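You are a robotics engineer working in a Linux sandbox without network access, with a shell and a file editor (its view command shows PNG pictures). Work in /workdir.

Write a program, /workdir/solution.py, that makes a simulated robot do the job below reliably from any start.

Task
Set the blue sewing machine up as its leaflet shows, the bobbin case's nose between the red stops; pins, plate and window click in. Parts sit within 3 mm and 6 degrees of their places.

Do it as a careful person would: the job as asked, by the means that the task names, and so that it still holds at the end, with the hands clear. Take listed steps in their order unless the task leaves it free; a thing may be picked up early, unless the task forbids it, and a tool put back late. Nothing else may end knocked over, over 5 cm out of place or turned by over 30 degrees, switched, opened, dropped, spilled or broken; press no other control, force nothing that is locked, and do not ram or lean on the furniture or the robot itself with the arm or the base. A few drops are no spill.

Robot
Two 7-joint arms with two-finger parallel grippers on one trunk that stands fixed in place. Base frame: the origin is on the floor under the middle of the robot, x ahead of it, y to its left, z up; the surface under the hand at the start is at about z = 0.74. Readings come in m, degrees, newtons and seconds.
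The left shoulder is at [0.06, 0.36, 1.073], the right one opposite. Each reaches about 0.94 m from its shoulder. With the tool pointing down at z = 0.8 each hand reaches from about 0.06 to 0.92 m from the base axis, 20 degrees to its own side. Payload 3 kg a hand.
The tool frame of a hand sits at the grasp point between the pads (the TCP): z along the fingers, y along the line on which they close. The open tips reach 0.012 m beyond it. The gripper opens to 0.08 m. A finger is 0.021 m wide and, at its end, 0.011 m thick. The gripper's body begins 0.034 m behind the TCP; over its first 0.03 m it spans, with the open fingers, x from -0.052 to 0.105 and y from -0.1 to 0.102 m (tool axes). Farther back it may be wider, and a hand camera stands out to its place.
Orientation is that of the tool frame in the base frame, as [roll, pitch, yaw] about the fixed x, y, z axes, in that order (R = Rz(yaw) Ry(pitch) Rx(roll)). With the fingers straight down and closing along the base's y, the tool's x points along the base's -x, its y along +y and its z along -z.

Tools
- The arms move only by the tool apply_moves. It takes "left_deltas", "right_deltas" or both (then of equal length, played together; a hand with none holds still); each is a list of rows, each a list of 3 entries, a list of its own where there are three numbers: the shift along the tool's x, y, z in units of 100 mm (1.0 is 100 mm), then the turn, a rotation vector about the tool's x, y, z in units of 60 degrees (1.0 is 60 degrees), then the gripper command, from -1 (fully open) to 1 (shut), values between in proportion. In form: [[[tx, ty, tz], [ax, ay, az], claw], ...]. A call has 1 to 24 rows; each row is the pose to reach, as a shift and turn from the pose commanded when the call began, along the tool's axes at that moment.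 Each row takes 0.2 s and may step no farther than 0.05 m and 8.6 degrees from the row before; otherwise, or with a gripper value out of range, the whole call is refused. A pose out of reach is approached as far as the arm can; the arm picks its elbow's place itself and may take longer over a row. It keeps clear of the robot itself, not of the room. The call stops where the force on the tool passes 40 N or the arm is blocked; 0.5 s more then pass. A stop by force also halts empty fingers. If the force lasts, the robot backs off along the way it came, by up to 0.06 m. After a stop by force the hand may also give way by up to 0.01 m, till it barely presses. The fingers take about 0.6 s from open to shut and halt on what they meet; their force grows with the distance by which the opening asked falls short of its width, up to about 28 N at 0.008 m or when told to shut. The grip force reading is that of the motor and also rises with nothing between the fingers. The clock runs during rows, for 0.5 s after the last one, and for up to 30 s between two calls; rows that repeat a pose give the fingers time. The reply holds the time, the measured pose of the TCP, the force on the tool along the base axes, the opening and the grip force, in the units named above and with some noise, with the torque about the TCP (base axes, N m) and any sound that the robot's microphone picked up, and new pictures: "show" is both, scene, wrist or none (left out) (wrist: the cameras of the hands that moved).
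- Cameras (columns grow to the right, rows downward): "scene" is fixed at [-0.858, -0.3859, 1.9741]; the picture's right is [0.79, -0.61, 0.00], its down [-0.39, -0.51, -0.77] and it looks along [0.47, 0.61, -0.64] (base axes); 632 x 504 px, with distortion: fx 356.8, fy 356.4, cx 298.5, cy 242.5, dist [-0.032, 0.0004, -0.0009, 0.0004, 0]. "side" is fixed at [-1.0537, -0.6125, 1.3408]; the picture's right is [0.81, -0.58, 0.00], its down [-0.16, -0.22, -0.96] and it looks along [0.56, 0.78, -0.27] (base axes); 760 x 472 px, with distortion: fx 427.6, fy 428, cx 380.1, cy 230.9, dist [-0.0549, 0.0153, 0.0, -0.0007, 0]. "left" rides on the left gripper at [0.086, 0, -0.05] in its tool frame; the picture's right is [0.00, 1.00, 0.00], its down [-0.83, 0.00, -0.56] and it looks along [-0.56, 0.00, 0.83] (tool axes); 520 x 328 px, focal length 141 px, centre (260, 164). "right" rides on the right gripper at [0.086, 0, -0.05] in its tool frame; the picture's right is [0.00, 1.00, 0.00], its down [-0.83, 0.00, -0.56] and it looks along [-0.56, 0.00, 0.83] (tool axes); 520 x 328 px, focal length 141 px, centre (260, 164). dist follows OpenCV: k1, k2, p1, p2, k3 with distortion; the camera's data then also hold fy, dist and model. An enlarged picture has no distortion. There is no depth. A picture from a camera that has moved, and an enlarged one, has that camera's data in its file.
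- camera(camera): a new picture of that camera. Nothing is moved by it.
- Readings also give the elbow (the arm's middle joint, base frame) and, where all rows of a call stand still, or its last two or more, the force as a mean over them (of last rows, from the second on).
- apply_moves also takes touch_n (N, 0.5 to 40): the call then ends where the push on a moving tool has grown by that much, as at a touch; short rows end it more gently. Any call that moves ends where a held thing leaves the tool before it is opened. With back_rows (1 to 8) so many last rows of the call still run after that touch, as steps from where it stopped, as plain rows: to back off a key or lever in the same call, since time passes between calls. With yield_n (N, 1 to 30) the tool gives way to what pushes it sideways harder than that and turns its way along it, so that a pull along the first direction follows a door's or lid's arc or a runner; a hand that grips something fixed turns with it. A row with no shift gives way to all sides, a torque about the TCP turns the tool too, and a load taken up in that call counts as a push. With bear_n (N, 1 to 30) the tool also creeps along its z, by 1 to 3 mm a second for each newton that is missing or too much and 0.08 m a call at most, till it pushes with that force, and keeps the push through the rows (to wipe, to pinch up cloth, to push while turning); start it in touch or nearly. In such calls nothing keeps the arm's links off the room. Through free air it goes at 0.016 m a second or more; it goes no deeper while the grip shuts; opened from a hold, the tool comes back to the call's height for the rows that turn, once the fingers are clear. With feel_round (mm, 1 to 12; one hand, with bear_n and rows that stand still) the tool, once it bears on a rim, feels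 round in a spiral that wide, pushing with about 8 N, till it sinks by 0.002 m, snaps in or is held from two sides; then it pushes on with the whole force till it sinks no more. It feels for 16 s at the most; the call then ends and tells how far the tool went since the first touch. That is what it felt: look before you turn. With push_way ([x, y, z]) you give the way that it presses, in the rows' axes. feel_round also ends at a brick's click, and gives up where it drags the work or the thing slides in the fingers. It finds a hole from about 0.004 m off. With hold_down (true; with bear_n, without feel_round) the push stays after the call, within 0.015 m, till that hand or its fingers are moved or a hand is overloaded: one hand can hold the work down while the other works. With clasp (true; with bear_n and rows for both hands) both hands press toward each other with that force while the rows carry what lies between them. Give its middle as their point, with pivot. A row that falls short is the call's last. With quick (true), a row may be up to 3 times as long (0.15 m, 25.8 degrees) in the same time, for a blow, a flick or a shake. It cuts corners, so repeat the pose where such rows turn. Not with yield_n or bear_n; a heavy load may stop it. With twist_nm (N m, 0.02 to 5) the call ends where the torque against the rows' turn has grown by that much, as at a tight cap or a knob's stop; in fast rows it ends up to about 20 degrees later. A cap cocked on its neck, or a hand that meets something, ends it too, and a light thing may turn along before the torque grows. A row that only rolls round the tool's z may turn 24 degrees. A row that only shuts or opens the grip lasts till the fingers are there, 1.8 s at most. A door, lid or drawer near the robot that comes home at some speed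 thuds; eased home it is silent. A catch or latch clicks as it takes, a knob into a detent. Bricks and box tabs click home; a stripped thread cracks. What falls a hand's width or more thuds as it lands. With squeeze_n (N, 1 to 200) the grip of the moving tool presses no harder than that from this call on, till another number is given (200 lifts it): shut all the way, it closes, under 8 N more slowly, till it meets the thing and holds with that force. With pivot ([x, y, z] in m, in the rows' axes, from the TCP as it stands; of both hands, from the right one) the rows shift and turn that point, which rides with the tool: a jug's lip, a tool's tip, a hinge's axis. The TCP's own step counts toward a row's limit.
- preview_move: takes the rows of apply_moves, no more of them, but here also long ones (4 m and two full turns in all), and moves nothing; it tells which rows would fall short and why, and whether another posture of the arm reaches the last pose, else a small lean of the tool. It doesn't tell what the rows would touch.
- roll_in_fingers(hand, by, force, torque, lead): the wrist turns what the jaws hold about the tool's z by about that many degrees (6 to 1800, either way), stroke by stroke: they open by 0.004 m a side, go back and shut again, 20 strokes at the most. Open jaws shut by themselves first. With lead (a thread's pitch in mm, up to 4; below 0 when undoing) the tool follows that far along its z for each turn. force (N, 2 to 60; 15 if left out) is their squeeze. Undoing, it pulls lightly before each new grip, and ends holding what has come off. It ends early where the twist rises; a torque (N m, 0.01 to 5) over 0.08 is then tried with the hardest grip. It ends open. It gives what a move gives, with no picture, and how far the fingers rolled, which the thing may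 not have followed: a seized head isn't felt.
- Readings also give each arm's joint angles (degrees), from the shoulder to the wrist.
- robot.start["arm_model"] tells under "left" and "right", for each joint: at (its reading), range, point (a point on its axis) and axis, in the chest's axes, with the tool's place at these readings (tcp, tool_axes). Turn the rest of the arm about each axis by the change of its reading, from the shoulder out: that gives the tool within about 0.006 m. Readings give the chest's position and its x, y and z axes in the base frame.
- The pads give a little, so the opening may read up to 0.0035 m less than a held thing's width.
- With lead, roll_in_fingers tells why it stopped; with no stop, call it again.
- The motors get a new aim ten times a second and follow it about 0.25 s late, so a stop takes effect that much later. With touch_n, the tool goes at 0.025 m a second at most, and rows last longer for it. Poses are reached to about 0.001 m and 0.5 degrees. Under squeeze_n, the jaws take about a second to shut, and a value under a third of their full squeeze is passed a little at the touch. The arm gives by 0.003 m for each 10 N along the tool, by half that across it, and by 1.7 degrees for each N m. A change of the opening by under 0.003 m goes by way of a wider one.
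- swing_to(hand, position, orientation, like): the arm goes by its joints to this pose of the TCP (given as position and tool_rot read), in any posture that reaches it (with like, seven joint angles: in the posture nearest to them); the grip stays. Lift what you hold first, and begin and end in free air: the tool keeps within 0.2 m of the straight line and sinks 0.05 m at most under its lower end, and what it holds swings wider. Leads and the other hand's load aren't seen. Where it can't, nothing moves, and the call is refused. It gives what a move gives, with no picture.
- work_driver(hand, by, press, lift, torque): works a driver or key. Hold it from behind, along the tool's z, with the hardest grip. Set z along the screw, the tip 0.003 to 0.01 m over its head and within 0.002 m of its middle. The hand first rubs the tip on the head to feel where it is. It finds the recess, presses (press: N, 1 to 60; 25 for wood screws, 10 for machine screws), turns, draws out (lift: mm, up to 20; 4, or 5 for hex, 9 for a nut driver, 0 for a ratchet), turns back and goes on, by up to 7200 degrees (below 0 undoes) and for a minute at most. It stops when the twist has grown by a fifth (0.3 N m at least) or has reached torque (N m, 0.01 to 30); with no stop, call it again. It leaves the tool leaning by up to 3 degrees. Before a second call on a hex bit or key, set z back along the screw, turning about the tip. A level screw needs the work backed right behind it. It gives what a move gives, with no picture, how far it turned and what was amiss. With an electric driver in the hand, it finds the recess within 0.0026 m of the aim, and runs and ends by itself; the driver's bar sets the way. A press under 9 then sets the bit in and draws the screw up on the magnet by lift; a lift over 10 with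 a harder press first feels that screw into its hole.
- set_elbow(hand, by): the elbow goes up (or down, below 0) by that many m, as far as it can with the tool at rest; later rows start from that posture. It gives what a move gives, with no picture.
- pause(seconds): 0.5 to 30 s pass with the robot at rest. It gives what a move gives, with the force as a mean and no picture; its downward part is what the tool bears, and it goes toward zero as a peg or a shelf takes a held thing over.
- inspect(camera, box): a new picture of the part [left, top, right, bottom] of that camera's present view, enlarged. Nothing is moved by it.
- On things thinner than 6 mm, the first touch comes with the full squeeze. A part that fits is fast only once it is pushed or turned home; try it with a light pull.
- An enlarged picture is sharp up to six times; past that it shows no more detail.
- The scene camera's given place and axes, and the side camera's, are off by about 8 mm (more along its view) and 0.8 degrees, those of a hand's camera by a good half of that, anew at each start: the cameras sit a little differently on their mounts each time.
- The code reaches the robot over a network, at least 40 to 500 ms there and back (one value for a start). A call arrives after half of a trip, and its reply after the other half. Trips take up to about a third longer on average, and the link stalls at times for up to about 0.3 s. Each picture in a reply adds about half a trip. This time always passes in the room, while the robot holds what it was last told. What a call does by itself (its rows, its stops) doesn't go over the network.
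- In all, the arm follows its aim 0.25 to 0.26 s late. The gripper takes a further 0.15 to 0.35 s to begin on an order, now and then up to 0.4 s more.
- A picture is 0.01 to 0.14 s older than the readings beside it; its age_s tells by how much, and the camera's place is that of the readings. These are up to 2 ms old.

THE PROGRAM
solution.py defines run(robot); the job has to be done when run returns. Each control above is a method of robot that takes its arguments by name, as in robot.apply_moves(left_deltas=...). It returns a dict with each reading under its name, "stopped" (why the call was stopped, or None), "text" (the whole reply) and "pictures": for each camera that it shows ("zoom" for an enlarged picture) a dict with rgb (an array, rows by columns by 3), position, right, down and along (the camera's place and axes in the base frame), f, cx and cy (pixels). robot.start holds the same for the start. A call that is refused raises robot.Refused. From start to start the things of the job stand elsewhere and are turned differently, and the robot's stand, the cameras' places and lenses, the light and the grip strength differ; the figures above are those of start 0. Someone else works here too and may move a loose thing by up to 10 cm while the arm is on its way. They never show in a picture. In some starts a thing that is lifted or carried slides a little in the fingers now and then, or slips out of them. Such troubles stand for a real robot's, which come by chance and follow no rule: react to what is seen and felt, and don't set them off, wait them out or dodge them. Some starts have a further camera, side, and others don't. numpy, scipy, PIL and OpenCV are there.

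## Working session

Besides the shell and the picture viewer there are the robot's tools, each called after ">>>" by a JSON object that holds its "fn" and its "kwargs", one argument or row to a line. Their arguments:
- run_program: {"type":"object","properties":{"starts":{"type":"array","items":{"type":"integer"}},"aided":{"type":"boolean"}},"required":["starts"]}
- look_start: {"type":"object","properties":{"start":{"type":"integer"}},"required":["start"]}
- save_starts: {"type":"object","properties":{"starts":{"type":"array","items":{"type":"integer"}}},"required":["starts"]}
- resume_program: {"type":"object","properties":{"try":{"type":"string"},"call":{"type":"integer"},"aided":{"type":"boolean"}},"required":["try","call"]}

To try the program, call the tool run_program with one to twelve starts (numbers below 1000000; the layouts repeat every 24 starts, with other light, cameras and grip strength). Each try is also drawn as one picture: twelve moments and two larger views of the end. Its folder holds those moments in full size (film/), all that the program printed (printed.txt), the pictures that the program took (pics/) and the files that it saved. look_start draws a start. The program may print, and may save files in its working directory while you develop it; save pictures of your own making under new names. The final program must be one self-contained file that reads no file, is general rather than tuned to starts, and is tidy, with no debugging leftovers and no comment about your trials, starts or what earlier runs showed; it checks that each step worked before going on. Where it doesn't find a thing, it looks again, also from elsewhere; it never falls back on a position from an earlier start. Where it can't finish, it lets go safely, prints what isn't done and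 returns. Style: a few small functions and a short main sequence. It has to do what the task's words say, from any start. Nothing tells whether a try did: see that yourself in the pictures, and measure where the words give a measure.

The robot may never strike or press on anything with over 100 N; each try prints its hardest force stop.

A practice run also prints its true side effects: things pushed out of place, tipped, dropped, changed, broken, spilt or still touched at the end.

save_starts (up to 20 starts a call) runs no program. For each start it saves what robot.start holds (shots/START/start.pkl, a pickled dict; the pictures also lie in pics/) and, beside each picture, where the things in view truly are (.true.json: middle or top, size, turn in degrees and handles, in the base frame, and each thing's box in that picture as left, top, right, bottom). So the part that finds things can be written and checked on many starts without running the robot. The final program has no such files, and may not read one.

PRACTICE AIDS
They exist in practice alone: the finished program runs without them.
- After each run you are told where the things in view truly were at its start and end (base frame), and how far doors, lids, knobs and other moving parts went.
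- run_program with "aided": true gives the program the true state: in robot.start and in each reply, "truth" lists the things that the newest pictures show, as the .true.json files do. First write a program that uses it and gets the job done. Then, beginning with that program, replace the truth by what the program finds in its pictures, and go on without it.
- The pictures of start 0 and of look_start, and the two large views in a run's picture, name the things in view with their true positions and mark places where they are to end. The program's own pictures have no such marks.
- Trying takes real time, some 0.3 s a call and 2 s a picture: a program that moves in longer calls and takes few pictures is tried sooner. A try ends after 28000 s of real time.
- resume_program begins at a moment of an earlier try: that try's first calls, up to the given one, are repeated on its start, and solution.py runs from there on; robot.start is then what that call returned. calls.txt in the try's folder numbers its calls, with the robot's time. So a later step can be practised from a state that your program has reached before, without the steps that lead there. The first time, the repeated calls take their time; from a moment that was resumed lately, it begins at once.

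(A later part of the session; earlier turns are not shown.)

>>> {"fn": "resume_program", "kwargs": {
  "try": "021_start0",
  "call": 326
}}

```text
start 0: the program crashed; ended at 547 s after 21 calls; force stops 0; side effects: none; picture: runs/023_start0/film.png
truly, at the start (base frame, m): rotary hook middle [0.564, 0.068, 0.746], turned -2.0 degrees; bobbin case middle [0.568, 0.171, 0.746], turned 163.0 degrees; wound bobbin middle [0.561, 0.228, 0.746], turned -105.0 degrees; bare bobbin middle [0.564, 0.324, 0.746], turned -115.0 degrees; flat-bed attachment middle [0.812, 0.263, 0.766], turned 92.0 degrees; spool felt middle [0.69, 0.18, 0.755], turned -90.0 degrees; spool felt middle [0.69, 0.11, 0.755], turned -90.0 degrees; sewing cone middle [0.804, 0.398, 0.788], turned 13.0 degrees; thread spool middle [0.712, 0.015, 0.768], turned 77.0 degrees; spool holder middle [0.63, 0.004, 0.746], turned -112.0 degrees; hook plate middle [0.69, 0.315, 0.755], turned -90.0 degrees; bobbin window middle [0.69, 0.235, 0.758], turned -90.0 degrees; spool pin middle [0.837, 0.102, 0.793], turned -86.0 degrees; spool pin middle [0.84, 0.047, 0.793], turned -86.0 degrees; blue sewing machine stitch dial middle [0.665, -0.312, 0.875], turned to 0.0 degrees (shut 0.0, open 240.0); blue sewing machine handwheel middle [0.708, -0.374, 0.925], turned to 0.0 degrees (shut 0.0, open 360.0)
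truly, at the end (base frame, m): flat-bed attachment middle [0.585, -0.125, 0.786], turned 90.0 degrees; spool felt middle [0.692, 0.18, 0.755], turned -90.0 degrees; spool felt middle [0.693, 0.106, 0.755], turned -90.0 degrees; sewing cone middle [0.804, 0.398, 0.788], turned 13.0 degrees; thread spool middle [0.712, 0.015, 0.768], turned 77.0 degrees; spool holder middle [0.63, 0.004, 0.746], turned -112.0 degrees; hook plate middle [0.64, -0.095, 0.81], turned -90.0 degrees; bobbin window middle [0.64, -0.095, 0.815], turned -90.0 degrees; spool pin middle [0.71, -0.18, 1.009], turned 60.0 degrees; spool pin middle [0.71, -0.26, 1.009], turned -166.0 degrees; small parts board middle [0.692, 0.225, 0.746], turned -90.0 degrees; spool pin block middle [0.839, 0.074, 0.751], turned -86.0 degrees; leaflet middle [0.984, 0.2, 0.873], turned -90.0 degrees; blue sewing machine middle [0.658, -0.199, 0.869], turned -90.0 degrees; blue sewing machine stitch dial middle [0.665, -0.312, 0.875], turned to 0.0 degrees (shut 0.0, open 240.0)
truly, parts that move: blue sewing machine stitch dial turns from 0 (shut) to 240 (open) degrees: 0 at the start, 0 to 0 on the way, 0 at the end; blue sewing machine handwheel turns from 0 (shut) to 360 (open) degrees: 0 at the start, 0 to 0 on the way, -0 at the end
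  swung left [-6.6, -8.2, -1.0, 117.7, -0.4, 70.3, -7.3] [-0.3  -0.3  -0.22]
  swung right [-7.0, -8.1, -0.7, 117.7, -0.3, 70.5, -7.6] [-0.5  -0.2  -0.42]
== left felt 6
   [7] right hand would fall short: row 8 (row 8: joint 6 at its end (1 is at the shoulder); short by 0.005 m and 0.0 degrees; another posture of the arm reaches the last pose)
   [8] right hand would fall short: row 8 (row 8: joint 6 at its end (1 is at the shoulder); short by 0.006 m and 0.0 degrees; another posture of the arm reaches the last pose)
   [9] right hand would fall short: row 6, 7, 8 (row 6: joint 7 at its end (1 is at the shoulder); short by 0.012 m and 35.0 degrees; another posture of the arm reaches the last pose)
   [10] right hand would fall short: row 6, 7, 8 (row 6: joint 7 at its end (1 is at the shoulder); short by 0.013 m and 39.0 degrees; another posture of the arm reaches the last pose)
  right way (150, -45, (0, 0)) 5.6 (90, -45, (0, 0)) 4.6
  measure left felt [-0.02  0.55  0.  ] 0.0 0.92
  measure left felt [ 0.28 -0.16  0.  ] 0.0 0.87
   [20] stopped in row 2 (right hand): the held thing left the tool
  width 0.0
Traceback (most recent call last):
  File "solution.py", line 1071, in run
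    step(arm, T[name], M @ frame(seat))
    ~~~~^^^^^^^^^^^^^^^^^^^^^^^^^^^^^^^
  File "solution.py", line 1005, in step
    fetch(arm, part, hold, ways(arm, part, raised(seat, 4), hold, entry + 17))
    ~~~~~^^^^^^^^^^^^^^^^^^^^^^^^^^^^^^^^^^^^^^^^^^^^^^^^^^^^^^^^^^^^^^^^^^^^^
  File "solution.py", line 822, in fetch
    if pick(arm, thing, hold, there, 3):
       ~~~~^^^^^^^^^^^^^^^^^^^^^^^^^^^^
  File "solution.py", line 815, in pick
    grasp(arm, thing, hold, hold.grip(*later))
    ~~~~~^^^^^^^^^^^^^^^^^^^^^^^^^^^^^^^^^^^^^
  File "solution.py", line 798, in grasp
    close_on(arm, thing, hold, grip)
    ~~~~~~~~^^^^^^^^^^^^^^^^^^^^^^^^
  File "solution.py", line 780, in close_on
    raise Trouble(f"the fingers missed the {thing.name}")
<run_path>.Trouble: the fingers missed the left felt
```

```bash
cd /workdir; ls; wc -l src/*.py
```

```text
__pycache__
build.sh
cal0.py
cal1.py
ck
d1.py
d2.py
dbg.py
devlog.py
e1.py
e2.py
e3.py
e4.py
e5.py
e6.py
layouts.pkl
lib0.py
m1.py
m2.py
m3.py
m4.py
m5.py
mL0.npy
mR0.npy
main.py
mounts010.pkl
pics
runs
sheet.py
shots
show.py
sim.py
solution.py
src
start0
t1.py
t10.py
t11.py
t2.py
t3.py
t4.py
t5.py
t6.py
t7.py
t8.py
t9.py
tab.py
v
vis0.py
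  115 src/a_geo.py
  136 src/b_shapes.py
  187 src/c_vision.py
  184 src/d_arm.py
   93 src/e_find.py
  221 src/f_handle.py
   95 src/g_steps.py
 1031 total
```

```bash
cd /workdir; cat src/a_geo.py src/b_shapes.py
```

```text
"""Sets the blue sewing machine up as its leaflet shows.

Lengths are in mm and angles in degrees; poses are 4 x 4 matrices in the base frame.
The left hand fits the parts of the bed, the right hand those of the top. Everything is found by
matching the outlines of the things' shapes to pictures from the hand cameras.
"""
from dataclasses import dataclass, field, replace
from functools import cached_property
from itertools import islice, product

import cv2
import numpy as np
from numpy.linalg import inv, norm
from scipy.ndimage import map_coordinates
from scipy.optimize import least_squares
from scipy.spatial.transform import Rotation


class Trouble(Exception):
    """A step did not work."""


# ---------------------------------------------------------------- poses and solids

def turn(vector):
    return cv2.Rodrigues(np.radians(np.array(vector, float)))[0]


def frame(xyz=(0, 0, 0), yaw=0, pitch=0, roll=0):
    pose = np.eye(4)
    pose[:3, :3] = turn((0, 0, yaw)) @ turn((0, pitch, 0)) @ turn((roll, 0, 0))
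    pose[:3, 3] = xyz
    return pose


def turn_vector(pose):
    return Rotation.from_matrix(pose[:3, :3]).as_rotvec(degrees=True)


def tool(xyz, yaw=0, tilt=0):
    """Pose of a hand whose fingers point down, tipped forward by tilt and then turned by yaw."""
    return frame(xyz, yaw, -tilt) @ np.diag([-1.0, 1.0, -1.0, 1.0])


def moved(pose, shift, spin=(0, 0, 0)):
    """The pose shifted along, and turned on the spot about, the base axes."""
    result = np.eye(4)
    result[:3, :3], result[:3, 3] = turn(spin) @ pose[:3, :3], pose[:3, 3] + shift
    return result


def raised(pose, height):
    return moved(pose, (0, 0, height))


def at(pose, points):
    return np.asarray(points, float) @ pose[:3, :3].T + pose[:3, 3]


def heading(pose):
    return np.degrees(np.arctan2(pose[1, 0], pose[0, 0]))


def unit(vectors):
    return vectors / (norm(vectors, axis=-1, keepdims=True) + 1e-9)


def box(x0, x1, y0, y1, z0, z1):
    """A solid is its middle, its half sizes and whether it is round."""
    return (x0 + x1) / 2, (y0 + y1) / 2, (z0 + z1) / 2, (x1 - x0) / 2, (y1 - y0) / 2, (z1 - z0) / 2, 0


def cylinder(r, z0, z1, x=0, y=0):
    return x, y, (z0 + z1) / 2, r, r, (z1 - z0) / 2, 1


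def distance(solids, points):
    """Signed distance of each point from the nearest of the solids."""
    nearest = np.full(points.shape[:-1], np.inf)
    for *middle, a, b, c, is_round in solids:
        x, y, z = np.moveaxis(abs(points - middle), -1, 0)
        gaps = np.array([np.hypot(x, y) - a, z - c] if is_round else [x - a, y - b, z - c])
        nearest = np.minimum(nearest, norm(np.maximum(gaps, 0), axis=0) + np.minimum(gaps.max(0), 0))
    return nearest


def skin(solids, spacing=13):
    """Points spread over the surfaces of the solids."""
    points = [np.empty((0, 3))]
    for *middle, a, b, c, is_round in solids:
        grid = np.array(list(product(*(np.linspace(-1, 1, int(2 * h / spacing) + 2) for h in (a, b, c)))))
        grid = grid[abs(grid).max(1) == 1]
        if is_round:
            grid[:, :2] = unit(grid[:, :2]) * abs(grid[:, :2]).max(1, keepdims=True)
        points.append(middle + grid * (a, b, c))
    return np.vstack(points)


def ring(r, z, x=0, y=0, count=40):
    """An edge is rows of a point and the edge's direction there."""
    angle = np.arange(count) * 2 * np.pi / count
    cos, sin, zero = np.cos(angle), np.sin(angle), np.zeros(count)
    return np.c_[x + r * cos, y + r * sin, z + zero, -sin, cos, zero]


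def line(start, end, count=12):
    way = np.subtract(end, start)
    return np.c_[start + np.linspace(0.12, 0.88, count)[:, None] * way, np.tile(unit(way), (count, 1))]


def rim(x0, x1, y0, y1, z, count=12):
    corners = [(x0, y0, z), (x1, y0, z), (x1, y1, z), (x0, y1, z)]
    return np.vstack([line(corners[i - 1], corners[i], count) for i in range(4)])


# ---------------------------------------------------------------- the things' shapes

@dataclass(eq=False)
class Shape:
    """A thing in its own axes, with the origin under its middle."""
    solids: list
    edges: list = field(default_factory=list)     # edges that show from above
    colours: list = field(default_factory=list)   # (colour, points that have it)
    flanks: list = field(default_factory=list)    # round walls: (radius, height, radius, height)
    period: int = 0                               # the turn after which it looks the same; 0 if round
    levels: tuple = (0,)                          # how high above the table it may lie

    @property
    def height(self):
        return max(solid[2] + solid[5] for solid in self.solids)

    @property
    def radius(self):
        return max(max(abs(x) + a, abs(y) + b) for x, y, _, a, b, _, _ in self.solids)

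    @cached_property
    def points(self):
        return skin(self.solids)

    @cached_property
    def slender_points(self):
        """Points on the parts that could pass between the points of another shape."""
        return skin([solid for solid in self.solids if max(solid[3:5]) < 8], 6)


def dots(r, z, x=0, y=0):
    return ring(r, z, x, y, 8)[:, :3]


def bobbin_shape(filling):
    return Shape([cylinder(10.2, 0, 11.7)], [ring(10.2, 11.6), ring(2.95, 11.5, count=16)],
                 [("grey", dots(9.5, 11.7)), (filling, ring(6.8, 11.2, count=17)[:, :3])])


ON_TRAY = (13, 0)
HOOK = Shape([cylinder(21, 0, 11)], [ring(20.95, 10.7), ring(15.3, 10.4), ring(20.8, 0.2)],
             [("grey", dots(18, 11)), ("grey", dots(5, 3))], [(21, 3, 21, 10)])
CASE = Shape([cylinder(15, 0, 11.5), box(14, 26, -3, 3, 7, 11.5)],
             [ring(14.93, 11.5)[2:-1], ring(10.85, 11.5), line((15, 3, 11.4), (26, 3, 11.4), 8),
              line((15, -3, 11.4), (26, -3, 11.4), 8)],
             [("dark", dots(13, 11.5)), ("red", dots(1, 11.5, 20.5))], [(15, 3, 15, 11)], 360)
WOUND_BOBBIN, BARE_BOBBIN = bobbin_shape("teal"), bobbin_shape("grey")
PLATE = Shape([box(-26.5, 26.5, -41, 41, 0, 5)],
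              [ring(17.66, 4.9), ring(13.85, 2.4), rim(-26.5, 26.5, -41, 41, 4.8)],
              [("grey", dots(22, 5)), ("grey", dots(5, 5, 0, 32)), ("grey", dots(5, 5, 0, -32))],
              period=180, levels=ON_TRAY)
WINDOW = Shape([cylinder(17, 0, 2.5), box(-3, 3, -11, 11, 0, 10)],
               [ring(16.93, 2.4), rim(-3, 3, -11, 11, 9.7, 6)], [("blue", dots(13, 2.5))],
               period=180, levels=ON_TRAY)
ATTACHMENT = Shape([box(-21, 21, -78, 78, 0, 52)], [rim(-21.15, 21.15, -77.9, 77.9, 52, 20)],
                   [("blue", rim(-15, 15, -70, 70, 52, 4)[:, :3])], period=180)
PIN = Shape([cylinder(4.5, 0, 14), cylinder(3, 0, 94)], [ring(4.5, 14, count=16)],
            [("grey", dots(0.5, 93))], [(3, 10, 3, 98)])
FELT = Shape([cylinder(23, 0, 4)], [ring(22.95, 3.8), ring(22.95, 0.2), ring(3.62, 3.8, count=24)],
             [("red", dots(19, 4)), ("red", dots(8, 4))], levels=ON_TRAY)
SPOOL = Shape([cylinder(14.5, 53.5, 56.5), cylinder(13, 0, 56), cylinder(14.5, 0, 3)],
              [ring(14.55, 56.4), ring(3.38, 56.4, count=20)], [("light", dots(9, 56.5))], [(13, 5, 13, 50)])
CONE = Shape([cylinder(12.5, 0, 95.4), cylinder(14, 0, 85), cylinder(17, 0, 40), cylinder(20, 0, 4)],
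             [ring(12.5, 95.4), ring(8.3, 95.4)], [("yellow", dots(10.4, 95.4))], [(18, 5, 14, 84)])
HOLDER = Shape([cylinder(17, 0, 2.8), cylinder(8, 0, 13)],
               [ring(17, 2.8), ring(7.95, 12.8, count=24), ring(3.3, 12.9, count=12)],
               [("dark", dots(14, 2.8)), ("dark", dots(5.5, 13))], [(8, 3, 8, 13)])
TRAY = Shape([box(-35, 35, -160, 160, 0, 8)], [rim(-35, 35, -160, 160, 8, 20)],
             [("wood", rim(-31, 31, -154, 154, 8, 6)[:, :3])], period=180)
PIN_BLOCK = Shape([box(-22, 22, -50, 50, 0, 20)],
                  [rim(-22, 22, -50, 50, 20), ring(5, 20, 0, 27.5, 12), ring(5, 20, 0, -27.5, 12)],
                  [("wood", rim(-17, 17, -45, 45, 20, 4)[:, :3])], period=180)

# The machine's x axis points to its back and its y axis to its needle end.
WELL, PEGS, WINDER = (-18, 105), (-72.5, 75.3), (38, -127.5)
LEFT_HOLE, RIGHT_HOLE = (52, 20), (52, -60)
BASE_TOP, WELL_FLOOR, LEDGE, BED_TOP, MACHINE_TOP = 18, 47, 66.5, 71.5, 240
MACHINE_SOLIDS = [
    box(-97, 97, -166, 166, 0, BASE_TOP), box(-97, 97, -166, -9, 0, BED_TOP),              # base
    box(-50, -45, -9, 160, 0, BED_TOP), box(9, 75, -9, 160, 0, BED_TOP),                   # bed around the well
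    box(-50, 9, -9, 63.4, 0, BED_TOP), box(-50, 9, 146.6, 160, 0, BED_TOP),
    box(-50, 9, 60, 67, 0, LEDGE), box(-50, 9, 143, 150, 0, LEDGE),
    box(15, 85, -162, -45, 0, 230), box(15, 85, 78, 163, 125, 230),                        # pillar, head
    box(14, 86, -165, 167, 190, MACHINE_TOP), box(16, 50, 94, 114, 70, 125),               # arm, needle
    box(-12, 15, -140, -84, 107, 163), box(10, 90, -190, -160, 145, 225),                  # dial, handwheel
    box(4, 15, 102, 108, 195, 215), cylinder(6, 230, 254, 45, 105),                        # thread guides
    cylinder(3, 230, 258, *WINDER), cylinder(5, 230, 253, 38, -147)]                       # winder, its stop
MACHINE = Shape(MACHINE_SOLIDS,
                [rim(14, 86, -165, 167, MACHINE_TOP - 1, 16), rim(-45, 9, 63.4, 146.6, BED_TOP, 6),
                 line((-50, -9, BED_TOP), (-50, 160, BED_TOP)), line((-50, -9, BED_TOP), (15, -9, BED_TOP), 6),
                 line((-97, -166, BED_TOP), (-97, -9, BED_TOP)), line((-97, -9, BASE_TOP), (-97, 166, BASE_TOP))],
                [("blue", rim(-85, -30, -150, -25, BED_TOP, 4)[:, :3]), ("dark", dots(12, BED_TOP, *WELL)),
                 ("blue", line((-85, 0, BASE_TOP), (-85, 160, BASE_TOP))[:, :3]),
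                 ("light", rim(-40, 0, 5, 50, BED_TOP, 3)[:, :3])], period=360)
MACHINE_HOLES = Shape(MACHINE_SOLIDS, [ring(4.77, MACHINE_TOP, *LEFT_HOLE), ring(4.77, MACHINE_TOP, *RIGHT_HOLE)])
UNKNOWN = Shape([box(-200, 280, 170, 650, 0, 102)])     # where parts may stand before they have been seen
LEAFLET = Shape([box(280, 380, 210, 590, 0, 270)])

BODY = [box(-25, 25, -102, 102, -155, -34), box(-52, -25, -20, 20, -84, -44), cylinder(44, -170, -112),
        box(72, 108, -22, 22, -86, -50), box(25, 80, -8, 8, -98, -72)]


def fingers(opening):
    """Points on the two tapering fingers."""
    return np.array([(x, side * (opening / 2 + share * min(26, 18.3 - 0.32 * z)), z) for x, side, share, z
                     in product((-10.5, 0, 10.5), (-1, 1), (0, 0.5, 1), (12, 7, 2, -4, -14, -24, -34))])


@dataclass
class Hold:
    """How a thing is held. A way to do so is a yaw, a tilt and an offset of the hand."""
    width: float
    height: float                 # of the finger tips above the thing's bottom
    tilts: tuple                  # the best first; below 0 the camera is on the upper side
    yaws: tuple = tuple(range(0, 360, 15))
    offsets: tuple = ((0, 0),)    # of the tips from the thing's middle, in the hand's level axes
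    gap: float = 5                # between each open finger and the thing
    edge: float = 6               # how far toward the tips' lower edge a tilted hand holds it

    def grip(self, yaw, tilt, offset=(0, 0)):
        """The thing's pose in the tool's axes."""
        tips = frame(yaw=yaw) @ tool((*offset, self.height), 0, tilt)
        return inv(tips @ frame((-self.edge * np.clip(tilt / 24, -1, 1), 0, -12)))


@dataclass(eq=False)
class Thing:
    name: str
    shape: Shape
    pose: np.ndarray = None       # None while its place is not known
    seated: bool = False

    def distance(self, points):
        return distance(self.shape.solids, at(inv(self.pose), points))
```

```bash
cd /workdir; cat src/c_vision.py src/d_arm.py
```

```text
# ---------------------------------------------------------------- vision

CAMERA = frame((86, 0, -50), 90, 0, -34.25)     # in the tool's axes


class View:
    """A picture from a hand at that pose. mount is the camera's shift and turn from its stated place."""

    def __init__(self, picture, hand, mount):
        self.hand = hand
        self.focal, self.middle = picture["f"], np.array([picture["cx"], picture["cy"]]) - 0.5
        self.rgb = cv2.GaussianBlur(picture["rgb"].astype(np.float32), (0, 0), 0.8)
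        self.size = np.array(self.rgb.shape[1::-1])
        self.remount(mount)

    def remount(self, mount):
        self.pose = self.hand @ CAMERA @ moved(np.eye(4), mount[:3], mount[3:])
        self.eye = self.pose[:3, 3]

    def project(self, points):
        seen = (points - self.eye) @ self.pose[:3, :3]
        return self.middle + self.focal * seen[..., :2] / np.maximum(seen[..., 2:], 1)

    def scale(self, point):
        """Pixels per mm at a point."""
        return self.focal / max((point - self.eye) @ self.pose[:3, 2], 20)

    def inside(self, pixels):
        return ((pixels > 2) & (pixels < self.size - 3)).all(-1)

    def read(self, image, points, shifts):
        """The image's value at each of the points after each of the shifts; zero outside the picture."""
        start, shifts = np.float32((points - self.eye) @ self.pose[:3, :3]), np.float32(shifts @ self.pose[:3, :3])
        zoom = self.focal / np.maximum(start[:, 2] + shifts[:, 2:], 1)
        column, row = (np.clip((start[:, k] + shifts[:, k, None]) * zoom + float(self.middle[k] + 1.5),
                               0, int(self.size[k] + 1)).astype(np.int32) for k in (0, 1))
        return np.pad(image, 1)[row, column]

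    def normals(self, points, directions):
        along = unit(self.project(points + 0.1 * directions) - self.project(points))
        return along[..., ::-1] * (1, -1)

    @cached_property
    def colours(self):
        """Masks of the pixels of each colour, taking the greyest part of the picture for white balance."""
        logs = np.log(self.rgb + 6)
        sample = logs[::4, ::4].reshape(-1, 3)
        grey = sample[(np.ptp(sample, axis=1) < 0.25) & (sample[:, 1] > 3.7)]
        r, g, b = np.moveaxis(logs - (np.median(grey, 0) if len(grey) > 50 else 4.7), -1, 0)
        plain = (abs(r - g) < 0.2) & (abs(b - g) < 0.2)
        return {"red": r - g > 0.6, "teal": g - r > 0.2, "yellow": g - b > 0.6, "blue": b - r > 0.17,
                "wood": (r - g > 0.15) & (r - g < 0.6) & (g - b > 0.2), "dark": (g < -0.35) & (r - g < 0.4),
                "grey": plain & (g > -0.75), "light": plain & (g > -0.25)}

    def grain(self, blur):
        """Direction of the edges as a complex image of doubled angles, near 1 in size on any clear edge."""
        logs = cv2.GaussianBlur(np.log(self.rgb + 12), (0, 0), 0.6 * blur)
        slope = ((cv2.Sobel(logs, -1, 1, 0) + 1j * cv2.Sobel(logs, -1, 0, 1)) ** 2).sum(2)
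        return slope / (abs(slope) + 12 * np.median(abs(slope)) + 1e-6)

    def edges_near(self, points, directions, reach):
        """The strongest edge within reach of each point: its pixel, its normal and whether there is one."""
        pixels, normals = self.project(points), self.normals(points, directions)
        span = max(2.0, reach * self.scale(points.mean(0)))
        steps = np.arange(-span - 1, span + 1.01, 0.5)
        across = pixels[:, None] + steps[:, None] * normals[:, None]
        strip = across + np.multiply.outer((-1.5, 0, 1.5), normals[:, None, ::-1] * (1, -1))
        shades = np.log(12 + np.stack([map_coordinates(self.rgb[..., k], [strip[..., 1], strip[..., 0]], order=1,
                                                       mode="nearest").mean(0) for k in range(3)], -1))
        slope = norm(shades[:, 2:] - shades[:, :-2], axis=2)
        peak = np.clip(slope.argmax(1), 1, slope.shape[1] - 2)
        before, top, after = (slope[np.arange(len(points)), peak + k] for k in (-1, 0, 1))
        offset = steps[peak + 1] + 0.25 * np.clip((before - after) / (before - 2 * top + after - 1e-9), -2, 2)
        found = (top > 0.03) & (top >= before) & (top >= after) & self.inside(pixels)
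        return pixels + offset[:, None] * normals, normals, found


def unhidden(points, eye, things):
    """Which of the points no thing hides from the eye."""
    rays = points[:, None] + np.geomspace(1.5, 200, 30)[:, None] * unit(eye - points)[:, None]
    rays = np.where((norm(rays - points[:, None], axis=2) < norm(eye - points, axis=1)[:, None])[..., None], rays, eye)
    return np.all([thing.distance(rays).min(1) > -0.4 for thing in things], axis=0)


def outline(view, shape, pose, others=()):
    """The edges of a shape at that pose that the view shows, in the shape's own axes."""
    x, y, _ = at(inv(pose), view.eye)
    edges = list(shape.edges)
    for (r0, z0, r1, z1), side in product(shape.flanks, (-1, 1)):
        angle = np.arctan2(y, x) + side * np.arccos(min(1, r0 / np.hypot(x, y)))
        out = np.array([np.cos(angle), np.sin(angle)])
        edges.append(line((*r0 * out, z0), (*r1 * out, z1), int(np.clip(abs(z1 - z0) / 2, 5, 30))))
    edges = np.vstack(edges)
    return edges[unhidden(at(pose, edges[:, :3]), view.eye, [Thing("", shape, pose), *others])]


def search(view, shape, centre, spans, yaws=(0,), step=1.5, count=3, others=(), axes=None):
    """The best few poses for the shape on a grid of shifts (spans, along the axes or those of centre) and turns."""
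    grid = np.stack(np.meshgrid(*(np.arange(-(s // step), s // step + 1) * step for s in spans)), -1)
    grid = grid.reshape(-1, 3) @ (centre if axes is None else axes)[:3, :3].T
    grain = view.grain(max(1.0, 0.6 * step * view.scale(centre[:3, 3])))
    masks = [(view.colours[name], points) for name, points in shape.colours]
    found = np.empty((0, 5))
    for yaw in yaws:
        pose, shifts, tint = centre @ frame(yaw=yaw), grid, np.ones(len(grid))
        for mask, points in masks:
            tint = tint * np.minimum(1, 3 * view.read(mask, at(pose, points), shifts).mean(1))
            shifts, tint = shifts[tint > 0.5], tint[tint > 0.5]
        if len(shifts):
            pose, shifts = moved(pose, np.median(shifts, 0)), shifts - np.median(shifts, 0)
            edges = outline(view, shape, pose, others)
            for some, keep in ((edges[::5], 3000), (edges, 300)) if len(edges) else ():
                points = at(pose, some[:, :3])
                normals = view.normals(points, some[:, 3:] @ pose[:3, :3].T) @ (1, -1j)
                score = (view.read(grain, points, shifts) @ normals ** 2).real * tint / len(some)
                best = np.argsort(-score)[:keep]
                shifts, tint, score = shifts[best], tint[best], score[best]
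            if len(edges):
                found = np.r_[found, np.c_[score, pose[:3, 3] + shifts, np.full(len(score), yaw)]]
    poses = []
    while len(found) and len(poses) < count:
        _, *place, yaw = found[found[:, 0].argmax()]
        poses.append(moved(centre @ frame(yaw=yaw), place - centre[:3, 3]))
        found = found[norm(found[:, 1:4] - place, axis=1) > 4 * step]
    return poses


def match(view, shape, pose, reach, others=()):
    """Ties the shape's outline to the picture's edges. Gives the misfit in mm as a function of the pose."""
    edges = outline(view, shape, pose, others)
    edges = edges[view.inside(view.project(at(pose, edges[:, :3])))]
    if len(edges) < 10:
        return lambda trial: np.full(10, 9.0)
    points = at(pose, edges[:, :3])
    pixels, normals, found = view.edges_near(points, edges[:, 3:] @ pose[:3, :3].T, reach)
    scale = view.scale(points.mean(0))
    return lambda trial: np.where(found, ((view.project(at(trial, edges[:, :3])) - pixels) * normals).sum(1) / scale, 9)


def refine(views, shape, pose, slack, others=(), reaches=(1.5, 0.8, 0.6), axes=None):
    """Fits the pose to the views. slack: how far it may be off along and about the axes or its own (0: held)."""
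    axes = pose if axes is None else axes
    within = inv(axes) @ pose

    def varied(change):
        change = change * slack
        return axes @ moved(np.eye(4), change[:3], change[3:]) @ within

    change = np.zeros(6)
    for reach in reaches:
        misfits = [match(view, shape, varied(change), reach, others) for view in views]
        change = least_squares(lambda c: np.concatenate([m(varied(c)) for m in misfits] + [0.3 * c]), change,
                               loss="cauchy", f_scale=0.2, max_nfev=25).x
    return varied(change)


def agreement(view, shape, pose, others=()):
    """How well the picture's edges run along the shape's outline, from 0 to 1."""
    edges = outline(view, shape, pose, others)
    points = at(pose, edges[:, :3])
    normals = view.normals(points, edges[:, 3:] @ pose[:3, :3].T) @ (1, -1j)
    grain = view.grain(max(1.0, 0.4 * view.scale(pose[:3, 3])))
    return (view.read(grain, points, np.zeros((1, 3)))[0] @ normals ** 2).real / max(len(edges), 15)


def fit_mount(views, shape, pose):
    """The camera mount and the shape's pose that best explain all views, and the typical misfit."""
    matches = []
    for view in views:
        for guess in search(view, shape, pose, (14, 14, 0), count=1):
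            guess = refine([view], shape, guess, (9, 9, 9, 0, 0, 3))
            if agreement(view, shape, guess) > 0.6:
                matches.append((view, match(view, shape, guess, 0.6)))
    if len(matches) < 4:
        raise Trouble("the machine shows in too few pictures")

    def misfit(x):
        for view, _ in matches:
            view.remount(x[:6])
        return np.concatenate([m(moved(pose, x[6:9], (0, 0, x[9]))) for _, m in matches] + [x[:6] / (8, 8, 8, 1, 1, 1)])

    x = np.zeros(10)
    for scale in (2, 0.2):
        x = least_squares(misfit, x, loss="cauchy", f_scale=scale).x
    return x[:6], moved(pose, x[6:9], (0, 0, x[9])), np.median(abs(misfit(x)))


# ---------------------------------------------------------------- an arm

BODY_POINTS = skin(BODY)
REACH = 712                                         # from the shoulder to the wrist


class Arm:
    def __init__(self, robot, side, things):
        self.robot, self.side, self.things = robot, side, things
        self.sign = 1 if side == "left" else -1
        self.shoulder = 1000 * np.add(robot.start["arm_model"][side]["point"][0], robot.start["chest position"])
        self.focal, self.mount = robot.start["pictures"][side]["f"], np.zeros(6)
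        self.held, self.grip = None, None           # the thing in the fingers and its pose in the tool's axes
        self.other, self.clicks = None, 0
        self.note(robot.start)
        self.opening = 80

    def note(self, reply):
        roll, pitch, yaw = reply[self.side + "_tool_rot"]
        self.pose = frame(1000 * np.array(reply[self.side + "_position"]), yaw, pitch, roll)
        self.width, self.joints = 1000 * reply[self.side + "_gripper_width"], reply[self.side + "_joint angles"]
        if self.held:
            self.held.pose = self.pose @ self.grip

    def rows(self, poses):
        steps = [inv(self.pose) @ pose for pose in poses]
        claw = float(np.clip(1 - self.opening / 40, -1, 1))
        return {self.side + "_deltas": [[(s[:3, 3] / 100).tolist(), (turn_vector(s) / 60).tolist(), claw] for s in steps]}

    def play(self, poses, **options):
        """Runs through the poses. Gives why it stopped, or None."""
        for first in range(0, len(poses), 24):
            reply = self.robot.apply_moves(**self.rows(poses[first:first + 24]), show="none", **options)
            self.note(reply)
            self.clicks += "snap" in reply["text"]
            if reply["stopped"] or "out of reach" in reply["text"] and norm((self.pose - poses[first:first + 24][-1])[:3, 3]) > 3:
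                return reply["stopped"] or "out of reach"

    def split(self, pose):
        """An orientation as the lean of the fingers and a yaw within the range of the last joint."""
        axis = np.cross((0, 0, -1), pose[:3, 2])
        lean = unit(axis) * np.degrees(np.arccos(np.clip(-pose[2, 2], -1, 1)))
        least = -225 if self.sign > 0 else -135
        return np.r_[lean, (heading(moved(pose, 0, -lean) @ tool(0)) - least) % 360 + least]

    def between(self, waypoints, step=35, angle=7.5):
        """Poses along straight lines through the waypoints, without the first."""
        poses = []
        for start, end in zip(waypoints, waypoints[1:]):
            a, b = np.r_[start[:3, 3], self.split(start)], np.r_[end[:3, 3], self.split(end)]
            count = int(max(norm((b - a)[:3]) / step, 1.1 * norm((b - a)[3:]) / angle)) + 1
            poses += [moved(tool(x[:3], x[6]), 0, x[3:6]) for x in np.linspace(a, b, count + 1)[1:]]
        return poses

    def go(self, *waypoints, step=35):
        poses = self.between([self.pose, *waypoints], step)
        stopped = self.play(poses + poses[-1:])
        if stopped:
            raise Trouble(f"the {self.side} hand was stopped: {stopped}")

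    def settle(self, goal, within=0.35, tries=4):
        """Comes to the goal closely: a dying wiggle frees the joints from their friction."""
        for _ in range(tries):
            if norm((self.pose - goal)[:3, 3]) < within:
                return
            sizes = np.linspace(1, 0, 9) * (-1) ** np.arange(9)
            self.play([moved(goal, s * np.array([1.3, 1.3, 0.6]), s * np.full(3, 0.4)) for s in sizes])

    def touch(self, goal, force, step=1.0):
        """Moves slowly toward the goal. Tells whether it met that force on the way."""
        return self.play(self.between([self.pose, goal], step), touch_n=force) is not None

    def feel_round(self, width, force):
        """Bears down and feels round in a spiral until the held thing sinks."""
        self.play([self.pose] * 3, bear_n=force, feel_round=width, push_way=(-self.pose[2, :3]).tolist())

    def set_opening(self, opening, squeeze=200):
        self.opening = opening
        self.play([self.pose] * 2, squeeze_n=squeeze)

    def wrist(self, pose):
        hub = at(pose, (0, 0, -207))
        back = self.shoulder - hub
        return hub, hub + 88 * unit(back - pose[:3, 2] * (back @ pose[:3, 2]))

    def spare_reach(self, pose):
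        """How far the arm is from being stretched, or from the end of its wrist's joints."""
        wrist = self.wrist(pose)[1] - self.shoulder
        length, level = norm(wrist), norm(wrist[:2])
        if length > REACH:
            return REACH - length
        slope = np.degrees(np.arctan2(-wrist[2], level) + np.arccos((length ** 2 + 47600) / (786 * length))) + 12
        forward = np.degrees(np.arctan2(pose[:2, 2] @ wrist[:2] / level, -pose[2, 2]))
        spin = self.sign * (self.split(pose)[3] - np.degrees(np.arctan2(wrist[1], wrist[0])))
        return min(REACH - length, 3 * (120 - slope - forward), 2 * (108 - spin), 2 * (spin + 198))

    def clearance(self, pose, opening=None, ignore=(), load=None):
        """The least distance of hand, forearm and load (a thing and its grip) from everything else."""
        held, grip = load or (self.held, self.grip)
        tips = fingers(self.width if opening is None else opening)
        points = at(pose, np.vstack([BODY_POINTS, tips] + ([at(grip, held.shape.points)] if held else [])))
        hub, wrist = self.wrist(pose)
        joints = [hub, wrist] + [wrist + d * unit(self.shoulder - wrist + (0, 0, 120)) for d in (40, 80, 120, 160)]
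        table = self.things[0].pose[2, 3]
        least = points[:len(BODY_POINTS), 2].min() - table
        points, radii = np.vstack([points, joints]), np.r_[np.zeros(len(points)), np.full(len(joints), 54)]
        for thing in self.things:
            if thing.pose is not None and thing is not held and thing not in ignore:
                if thing.distance(pose[:3, 3]) < 330:
                    least = min(least, (thing.distance(points) - radii).min(),
                                distance(BODY, at(inv(pose) @ thing.pose, thing.shape.slender_points)).min(initial=99))
        return least

    def routes(self, goal):
        """Ways to the goal, the shortest first: straight, or up, across and down, nearer to the robot if need be."""
        table, routes = self.things[0].pose[2, 3], [[goal]]
        for height, back in product((60, 120, 200, 300, 380, 440), (0, 70, 150)):
            ends = [raised(pose, max(0, table + height - pose[2, 3])) for pose in (self.pose, goal)]
            drawn = [moved(pose, back * unit((self.shoulder - pose[:3, 3]) * (1, 1, 0))) for pose in ends]
            routes.append([ends[0], *drawn, ends[1], goal] if back else [*ends, goal])
            if back:
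                routes.append([*drawn, goal])
        return sorted(routes, key=lambda r: norm(np.diff([p[:3, 3] for p in [self.pose, *r]], axis=0), axis=1).sum())

    def clear_routes(self, goal):
        """The routes that keep their distance from everything, the generous ones first."""
        ends = [(pose[:3, 3], self.clearance(pose)) for pose in (self.pose, goal)]

        def is_clear(pose, most, widening):
            need = min([most] + [gap - 2 + widening * norm(pose[:3, 3] - end) for end, gap in ends])
            return self.spare_reach(pose) > -8 and self.clearance(pose) > need

        if ends[1][1] > 0 and self.spare_reach(goal) > -8:
            for margins, route in product(((25, 0.1), (8, 0)), self.routes(goal)):
                if all(is_clear(pose, *margins) for pose in self.between([self.pose, *route], 20, 12)):
                    yield route

    def travel(self, goal, then=(), untwist=True):
        """Goes to the goal by a clear way, if there is one and the arm can go on to the later poses."""
        route = None
        for route in islice(self.clear_routes(goal), 2):
            rows = self.between([self.pose, *route, *then], 400, 45)
            if "short" not in self.robot.preview_move(**self.rows(rows[:24]))["text"]:
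                self.go(*[b for a, b in zip([self.pose] + route, route) if abs(a - b).max() > 1e-6] or [goal])
                return True
        if route and untwist and self.is_twisted():
            self.park()
            return self.travel(goal, then, False)
        return False

    def reach(self, goal, then=(), untwist=True):
        if not self.travel(goal, then, untwist):
            raise Trouble(f"the {self.side} hand has no clear way to {goal[:3, 3].round()}")

    def is_twisted(self):
        return max(abs(self.joints[2]), abs(self.joints[4])) > 30

    def park(self):
        """Goes to the resting place, where the upper arm stands upright and can be turned back."""
        rest = tool((570, 430 * self.sign, self.things[0].pose[2, 3] + 400))
        if norm(self.pose - rest) > 10:
            self.travel(rest, untwist=False) or self.reach(moved(self.pose, (rest - self.pose)[:3, 3]), untwist=False)
        if self.is_twisted() or norm(self.pose - rest) > 10:
            self.note(self.robot.swing_to(hand=self.side, position=(rest[:3, 3] / 1000).tolist(),
                                          orientation=[180, 0, 180], like=[0, 0, 0, 115, 0, 65, 0]))
            print("  swung", self.side, self.joints, (self.pose - rest)[:3, 3])

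    def look(self, point, radius):
        """An enlarged picture of what lies within radius of the point."""
        x, y, depth = at(inv(self.pose @ CAMERA), point) - self.mount[:3]
        scale = self.focal / max(depth, 20)
        middle, half = (260, 164) + scale * np.array([x, y]), max(scale * radius, 20)
        half = np.minimum(np.array([520 / 328, 1]) * half, (260, 164))
        middle = np.clip(middle, half, (520, 328) - half)
        window = [int(round(v)) for v in (*middle - half, *middle + half)]
        return View(self.robot.inspect(camera=self.side, box=window)["pictures"]["zoom"], self.pose, self.mount)


def viewpoint(point, away, yaw, tilt, lean):
    """The hand's pose from which its camera sees the point that far away and lean degrees off its axis."""
    pose = tool((0, 0, 0), yaw, tilt)
    return moved(pose, point - at(pose @ CAMERA @ frame(roll=-lean), (0, 0, away)))
```

```bash
cd /workdir; cat src/e_find.py
```

```text
# ---------------------------------------------------------------- finding things

PARTS = {"left felt": FELT, "right felt": FELT, "plate": PLATE, "cone": CONE, "attachment": ATTACHMENT,
         "pin block": PIN_BLOCK, "bobbin case": CASE, "spool": SPOOL, "window": WINDOW, "wound bobbin": WOUND_BOBBIN,
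         "hook": HOOK, "bare bobbin": BARE_BOBBIN, "spool holder": HOLDER}     # the most striking first
# Viewpoints as (distance, yaw, tilt, lean).
HOLE_VIEWS = [(250, 0, -10, -15), (220, 50, -10, -25), (250, 80, 10, 0), (160, 20, 25, -30), (135, 10, 0, 12),
              (220, -40, 0, -5), (300, 0, 30, 0)]
FELT_VIEWS = [(330, 0, 20, 0), (260, -40, 0, -5), (280, -75, -10, -25), (170, -20, 0, -20), (300, 0, -20, 0),
              (250, 50, -10, -25), (280, 80, 10, 0), (170, 30, 10, -32)]


def find_machine(arm):
    """The machine's rough pose, from the hand's whole picture."""
    for shift in ((0, 0, 0), (-60, 0, 60), (0, 100, 0), (0, -200, 0)):
        arm.go(moved(arm.pose, shift))
        view = View(arm.robot.camera(camera=arm.side)["pictures"][arm.side], arm.pose, arm.mount)
        for pose in search(view, MACHINE, frame((700, -200, 740)), (200, 250, 0), range(-20, 21, 5), 5, 1):
            return refine([view], MACHINE, pose, (10, 10, 0, 0, 0, 5), reaches=(6, 4, 3))
    raise Trouble("the machine was not found")


def calibrate(arm, shape, pose, point, radius, viewpoints):
    """Looks at a shape from many sides, to learn both its pose and the camera's mount."""
    target = at(pose, point)
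    views = [arm.look(target, radius) for away, yaw, tilt, lean in viewpoints
             if arm.travel(viewpoint(target, away, yaw, tilt, lean))]
    arm.mount, pose, misfit = fit_mount(views, shape, pose)
    print(arm.side, len(views), arm.mount.round(2), pose[:3, 3].round(2), round(heading(pose), 2), misfit)
    return pose


def overview(arm, point, radius):
    """A picture of the table around the point, from as nearly above as the arm can get."""
    x, y, _ = point - arm.shoulder
    for tilt, lean in ((-10, -10), (0, -10), (0, 0), (10, 0), (20, 0)):
        if arm.travel(viewpoint(point, 370, np.degrees(np.arctan2(y, x)) / 2, tilt, lean)):
            return arm.look(point, radius)


def is_taken(place, thing, things):
    """Whether another thing is known to stand at that place."""
    return any(other.distance(np.r_[place[:2], other.pose[2, 3] + 2]) < 3 for other in things
               if other is not thing and other.pose is not None and other.shape not in (TRAY, UNKNOWN))


def spot(sights, thing, things, span):
    """The pose of the thing within span of the point of one of the sights (a view and a point), or None."""
    shape, best = thing.shape, (0.6, None)
    step = 1.5 if shape.radius < 30 else 2.5
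    yaws = np.arange(0, shape.period or 1, np.degrees(2 * step / max(shape.radius, 25)))
    for (view, point), level in product(sights, shape.levels):
        centre = frame((*point[:2], things[0].pose[2, 3] + level))
        for pose in search(view, shape, centre, (span, span, 0), yaws, step, 4):
            if not is_taken(pose[:3, 3], thing, things):
                pose = refine([view], shape, pose, (3, 3, 0, 0, 0, 5 * bool(shape.period)), reaches=(1.3 * step, 1, 0.8))
                best = max(best, (agreement(view, shape, pose) + level / 100, pose), key=lambda item: item[0])
    print("spot", thing.name, round(best[0], 2))
    return best[1]


def survey(arm, tiles=((-75, 230), (95, 230), (95, 490), (-75, 490))):
    """Pictures of the table beside the machine, each with the point in its middle."""
    points = [at(arm.things[0].pose, (x, y, 0)) for x, y in tiles]
    return [(view, point) for point in points if (view := overview(arm, point, 125))]


def find_parts(left, right):
    """Finds the machine and the parts, and learns the cameras' mounts. Gives the things by name."""
    things = left.things
    machine = Thing("machine", MACHINE, find_machine(right))
    unknown = Thing("unknown", UNKNOWN, machine.pose)
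    things += [machine, Thing("leaflet", LEAFLET, machine.pose), unknown]
    left.park()
    machine.pose = calibrate(right, MACHINE_HOLES, machine.pose, (52, -20, MACHINE_TOP), 45, HOLE_VIEWS)
    right.park()
    sights = survey(left)
    calibrate(left, FELT, spot(sights, Thing("felt", FELT), things, 160), (0, 0, 4), 30, FELT_VIEWS)
    for view, _ in sights:
        view.remount(left.mount)
    things.remove(unknown)
    for name, shape in PARTS.items():
        things.append(Thing(name, shape))
        things[-1].pose = spot(sights, things[-1], things, 160)
    named = {thing.name: thing for thing in things}
    plate = named["plate"].pose
    side = np.sign(at(inv(plate), named["window"].pose[:3, 3])[1])
    things.append(Thing("tray", TRAY, plate @ frame((0, 90 * side, -13))))
    for name, y in (("left pin", 27.5), ("right pin", -27.5)):
        things.append(Thing(name, PIN, named["pin block"].pose @ frame((0, y, 6))))
    return {thing.name: thing for thing in things}
```

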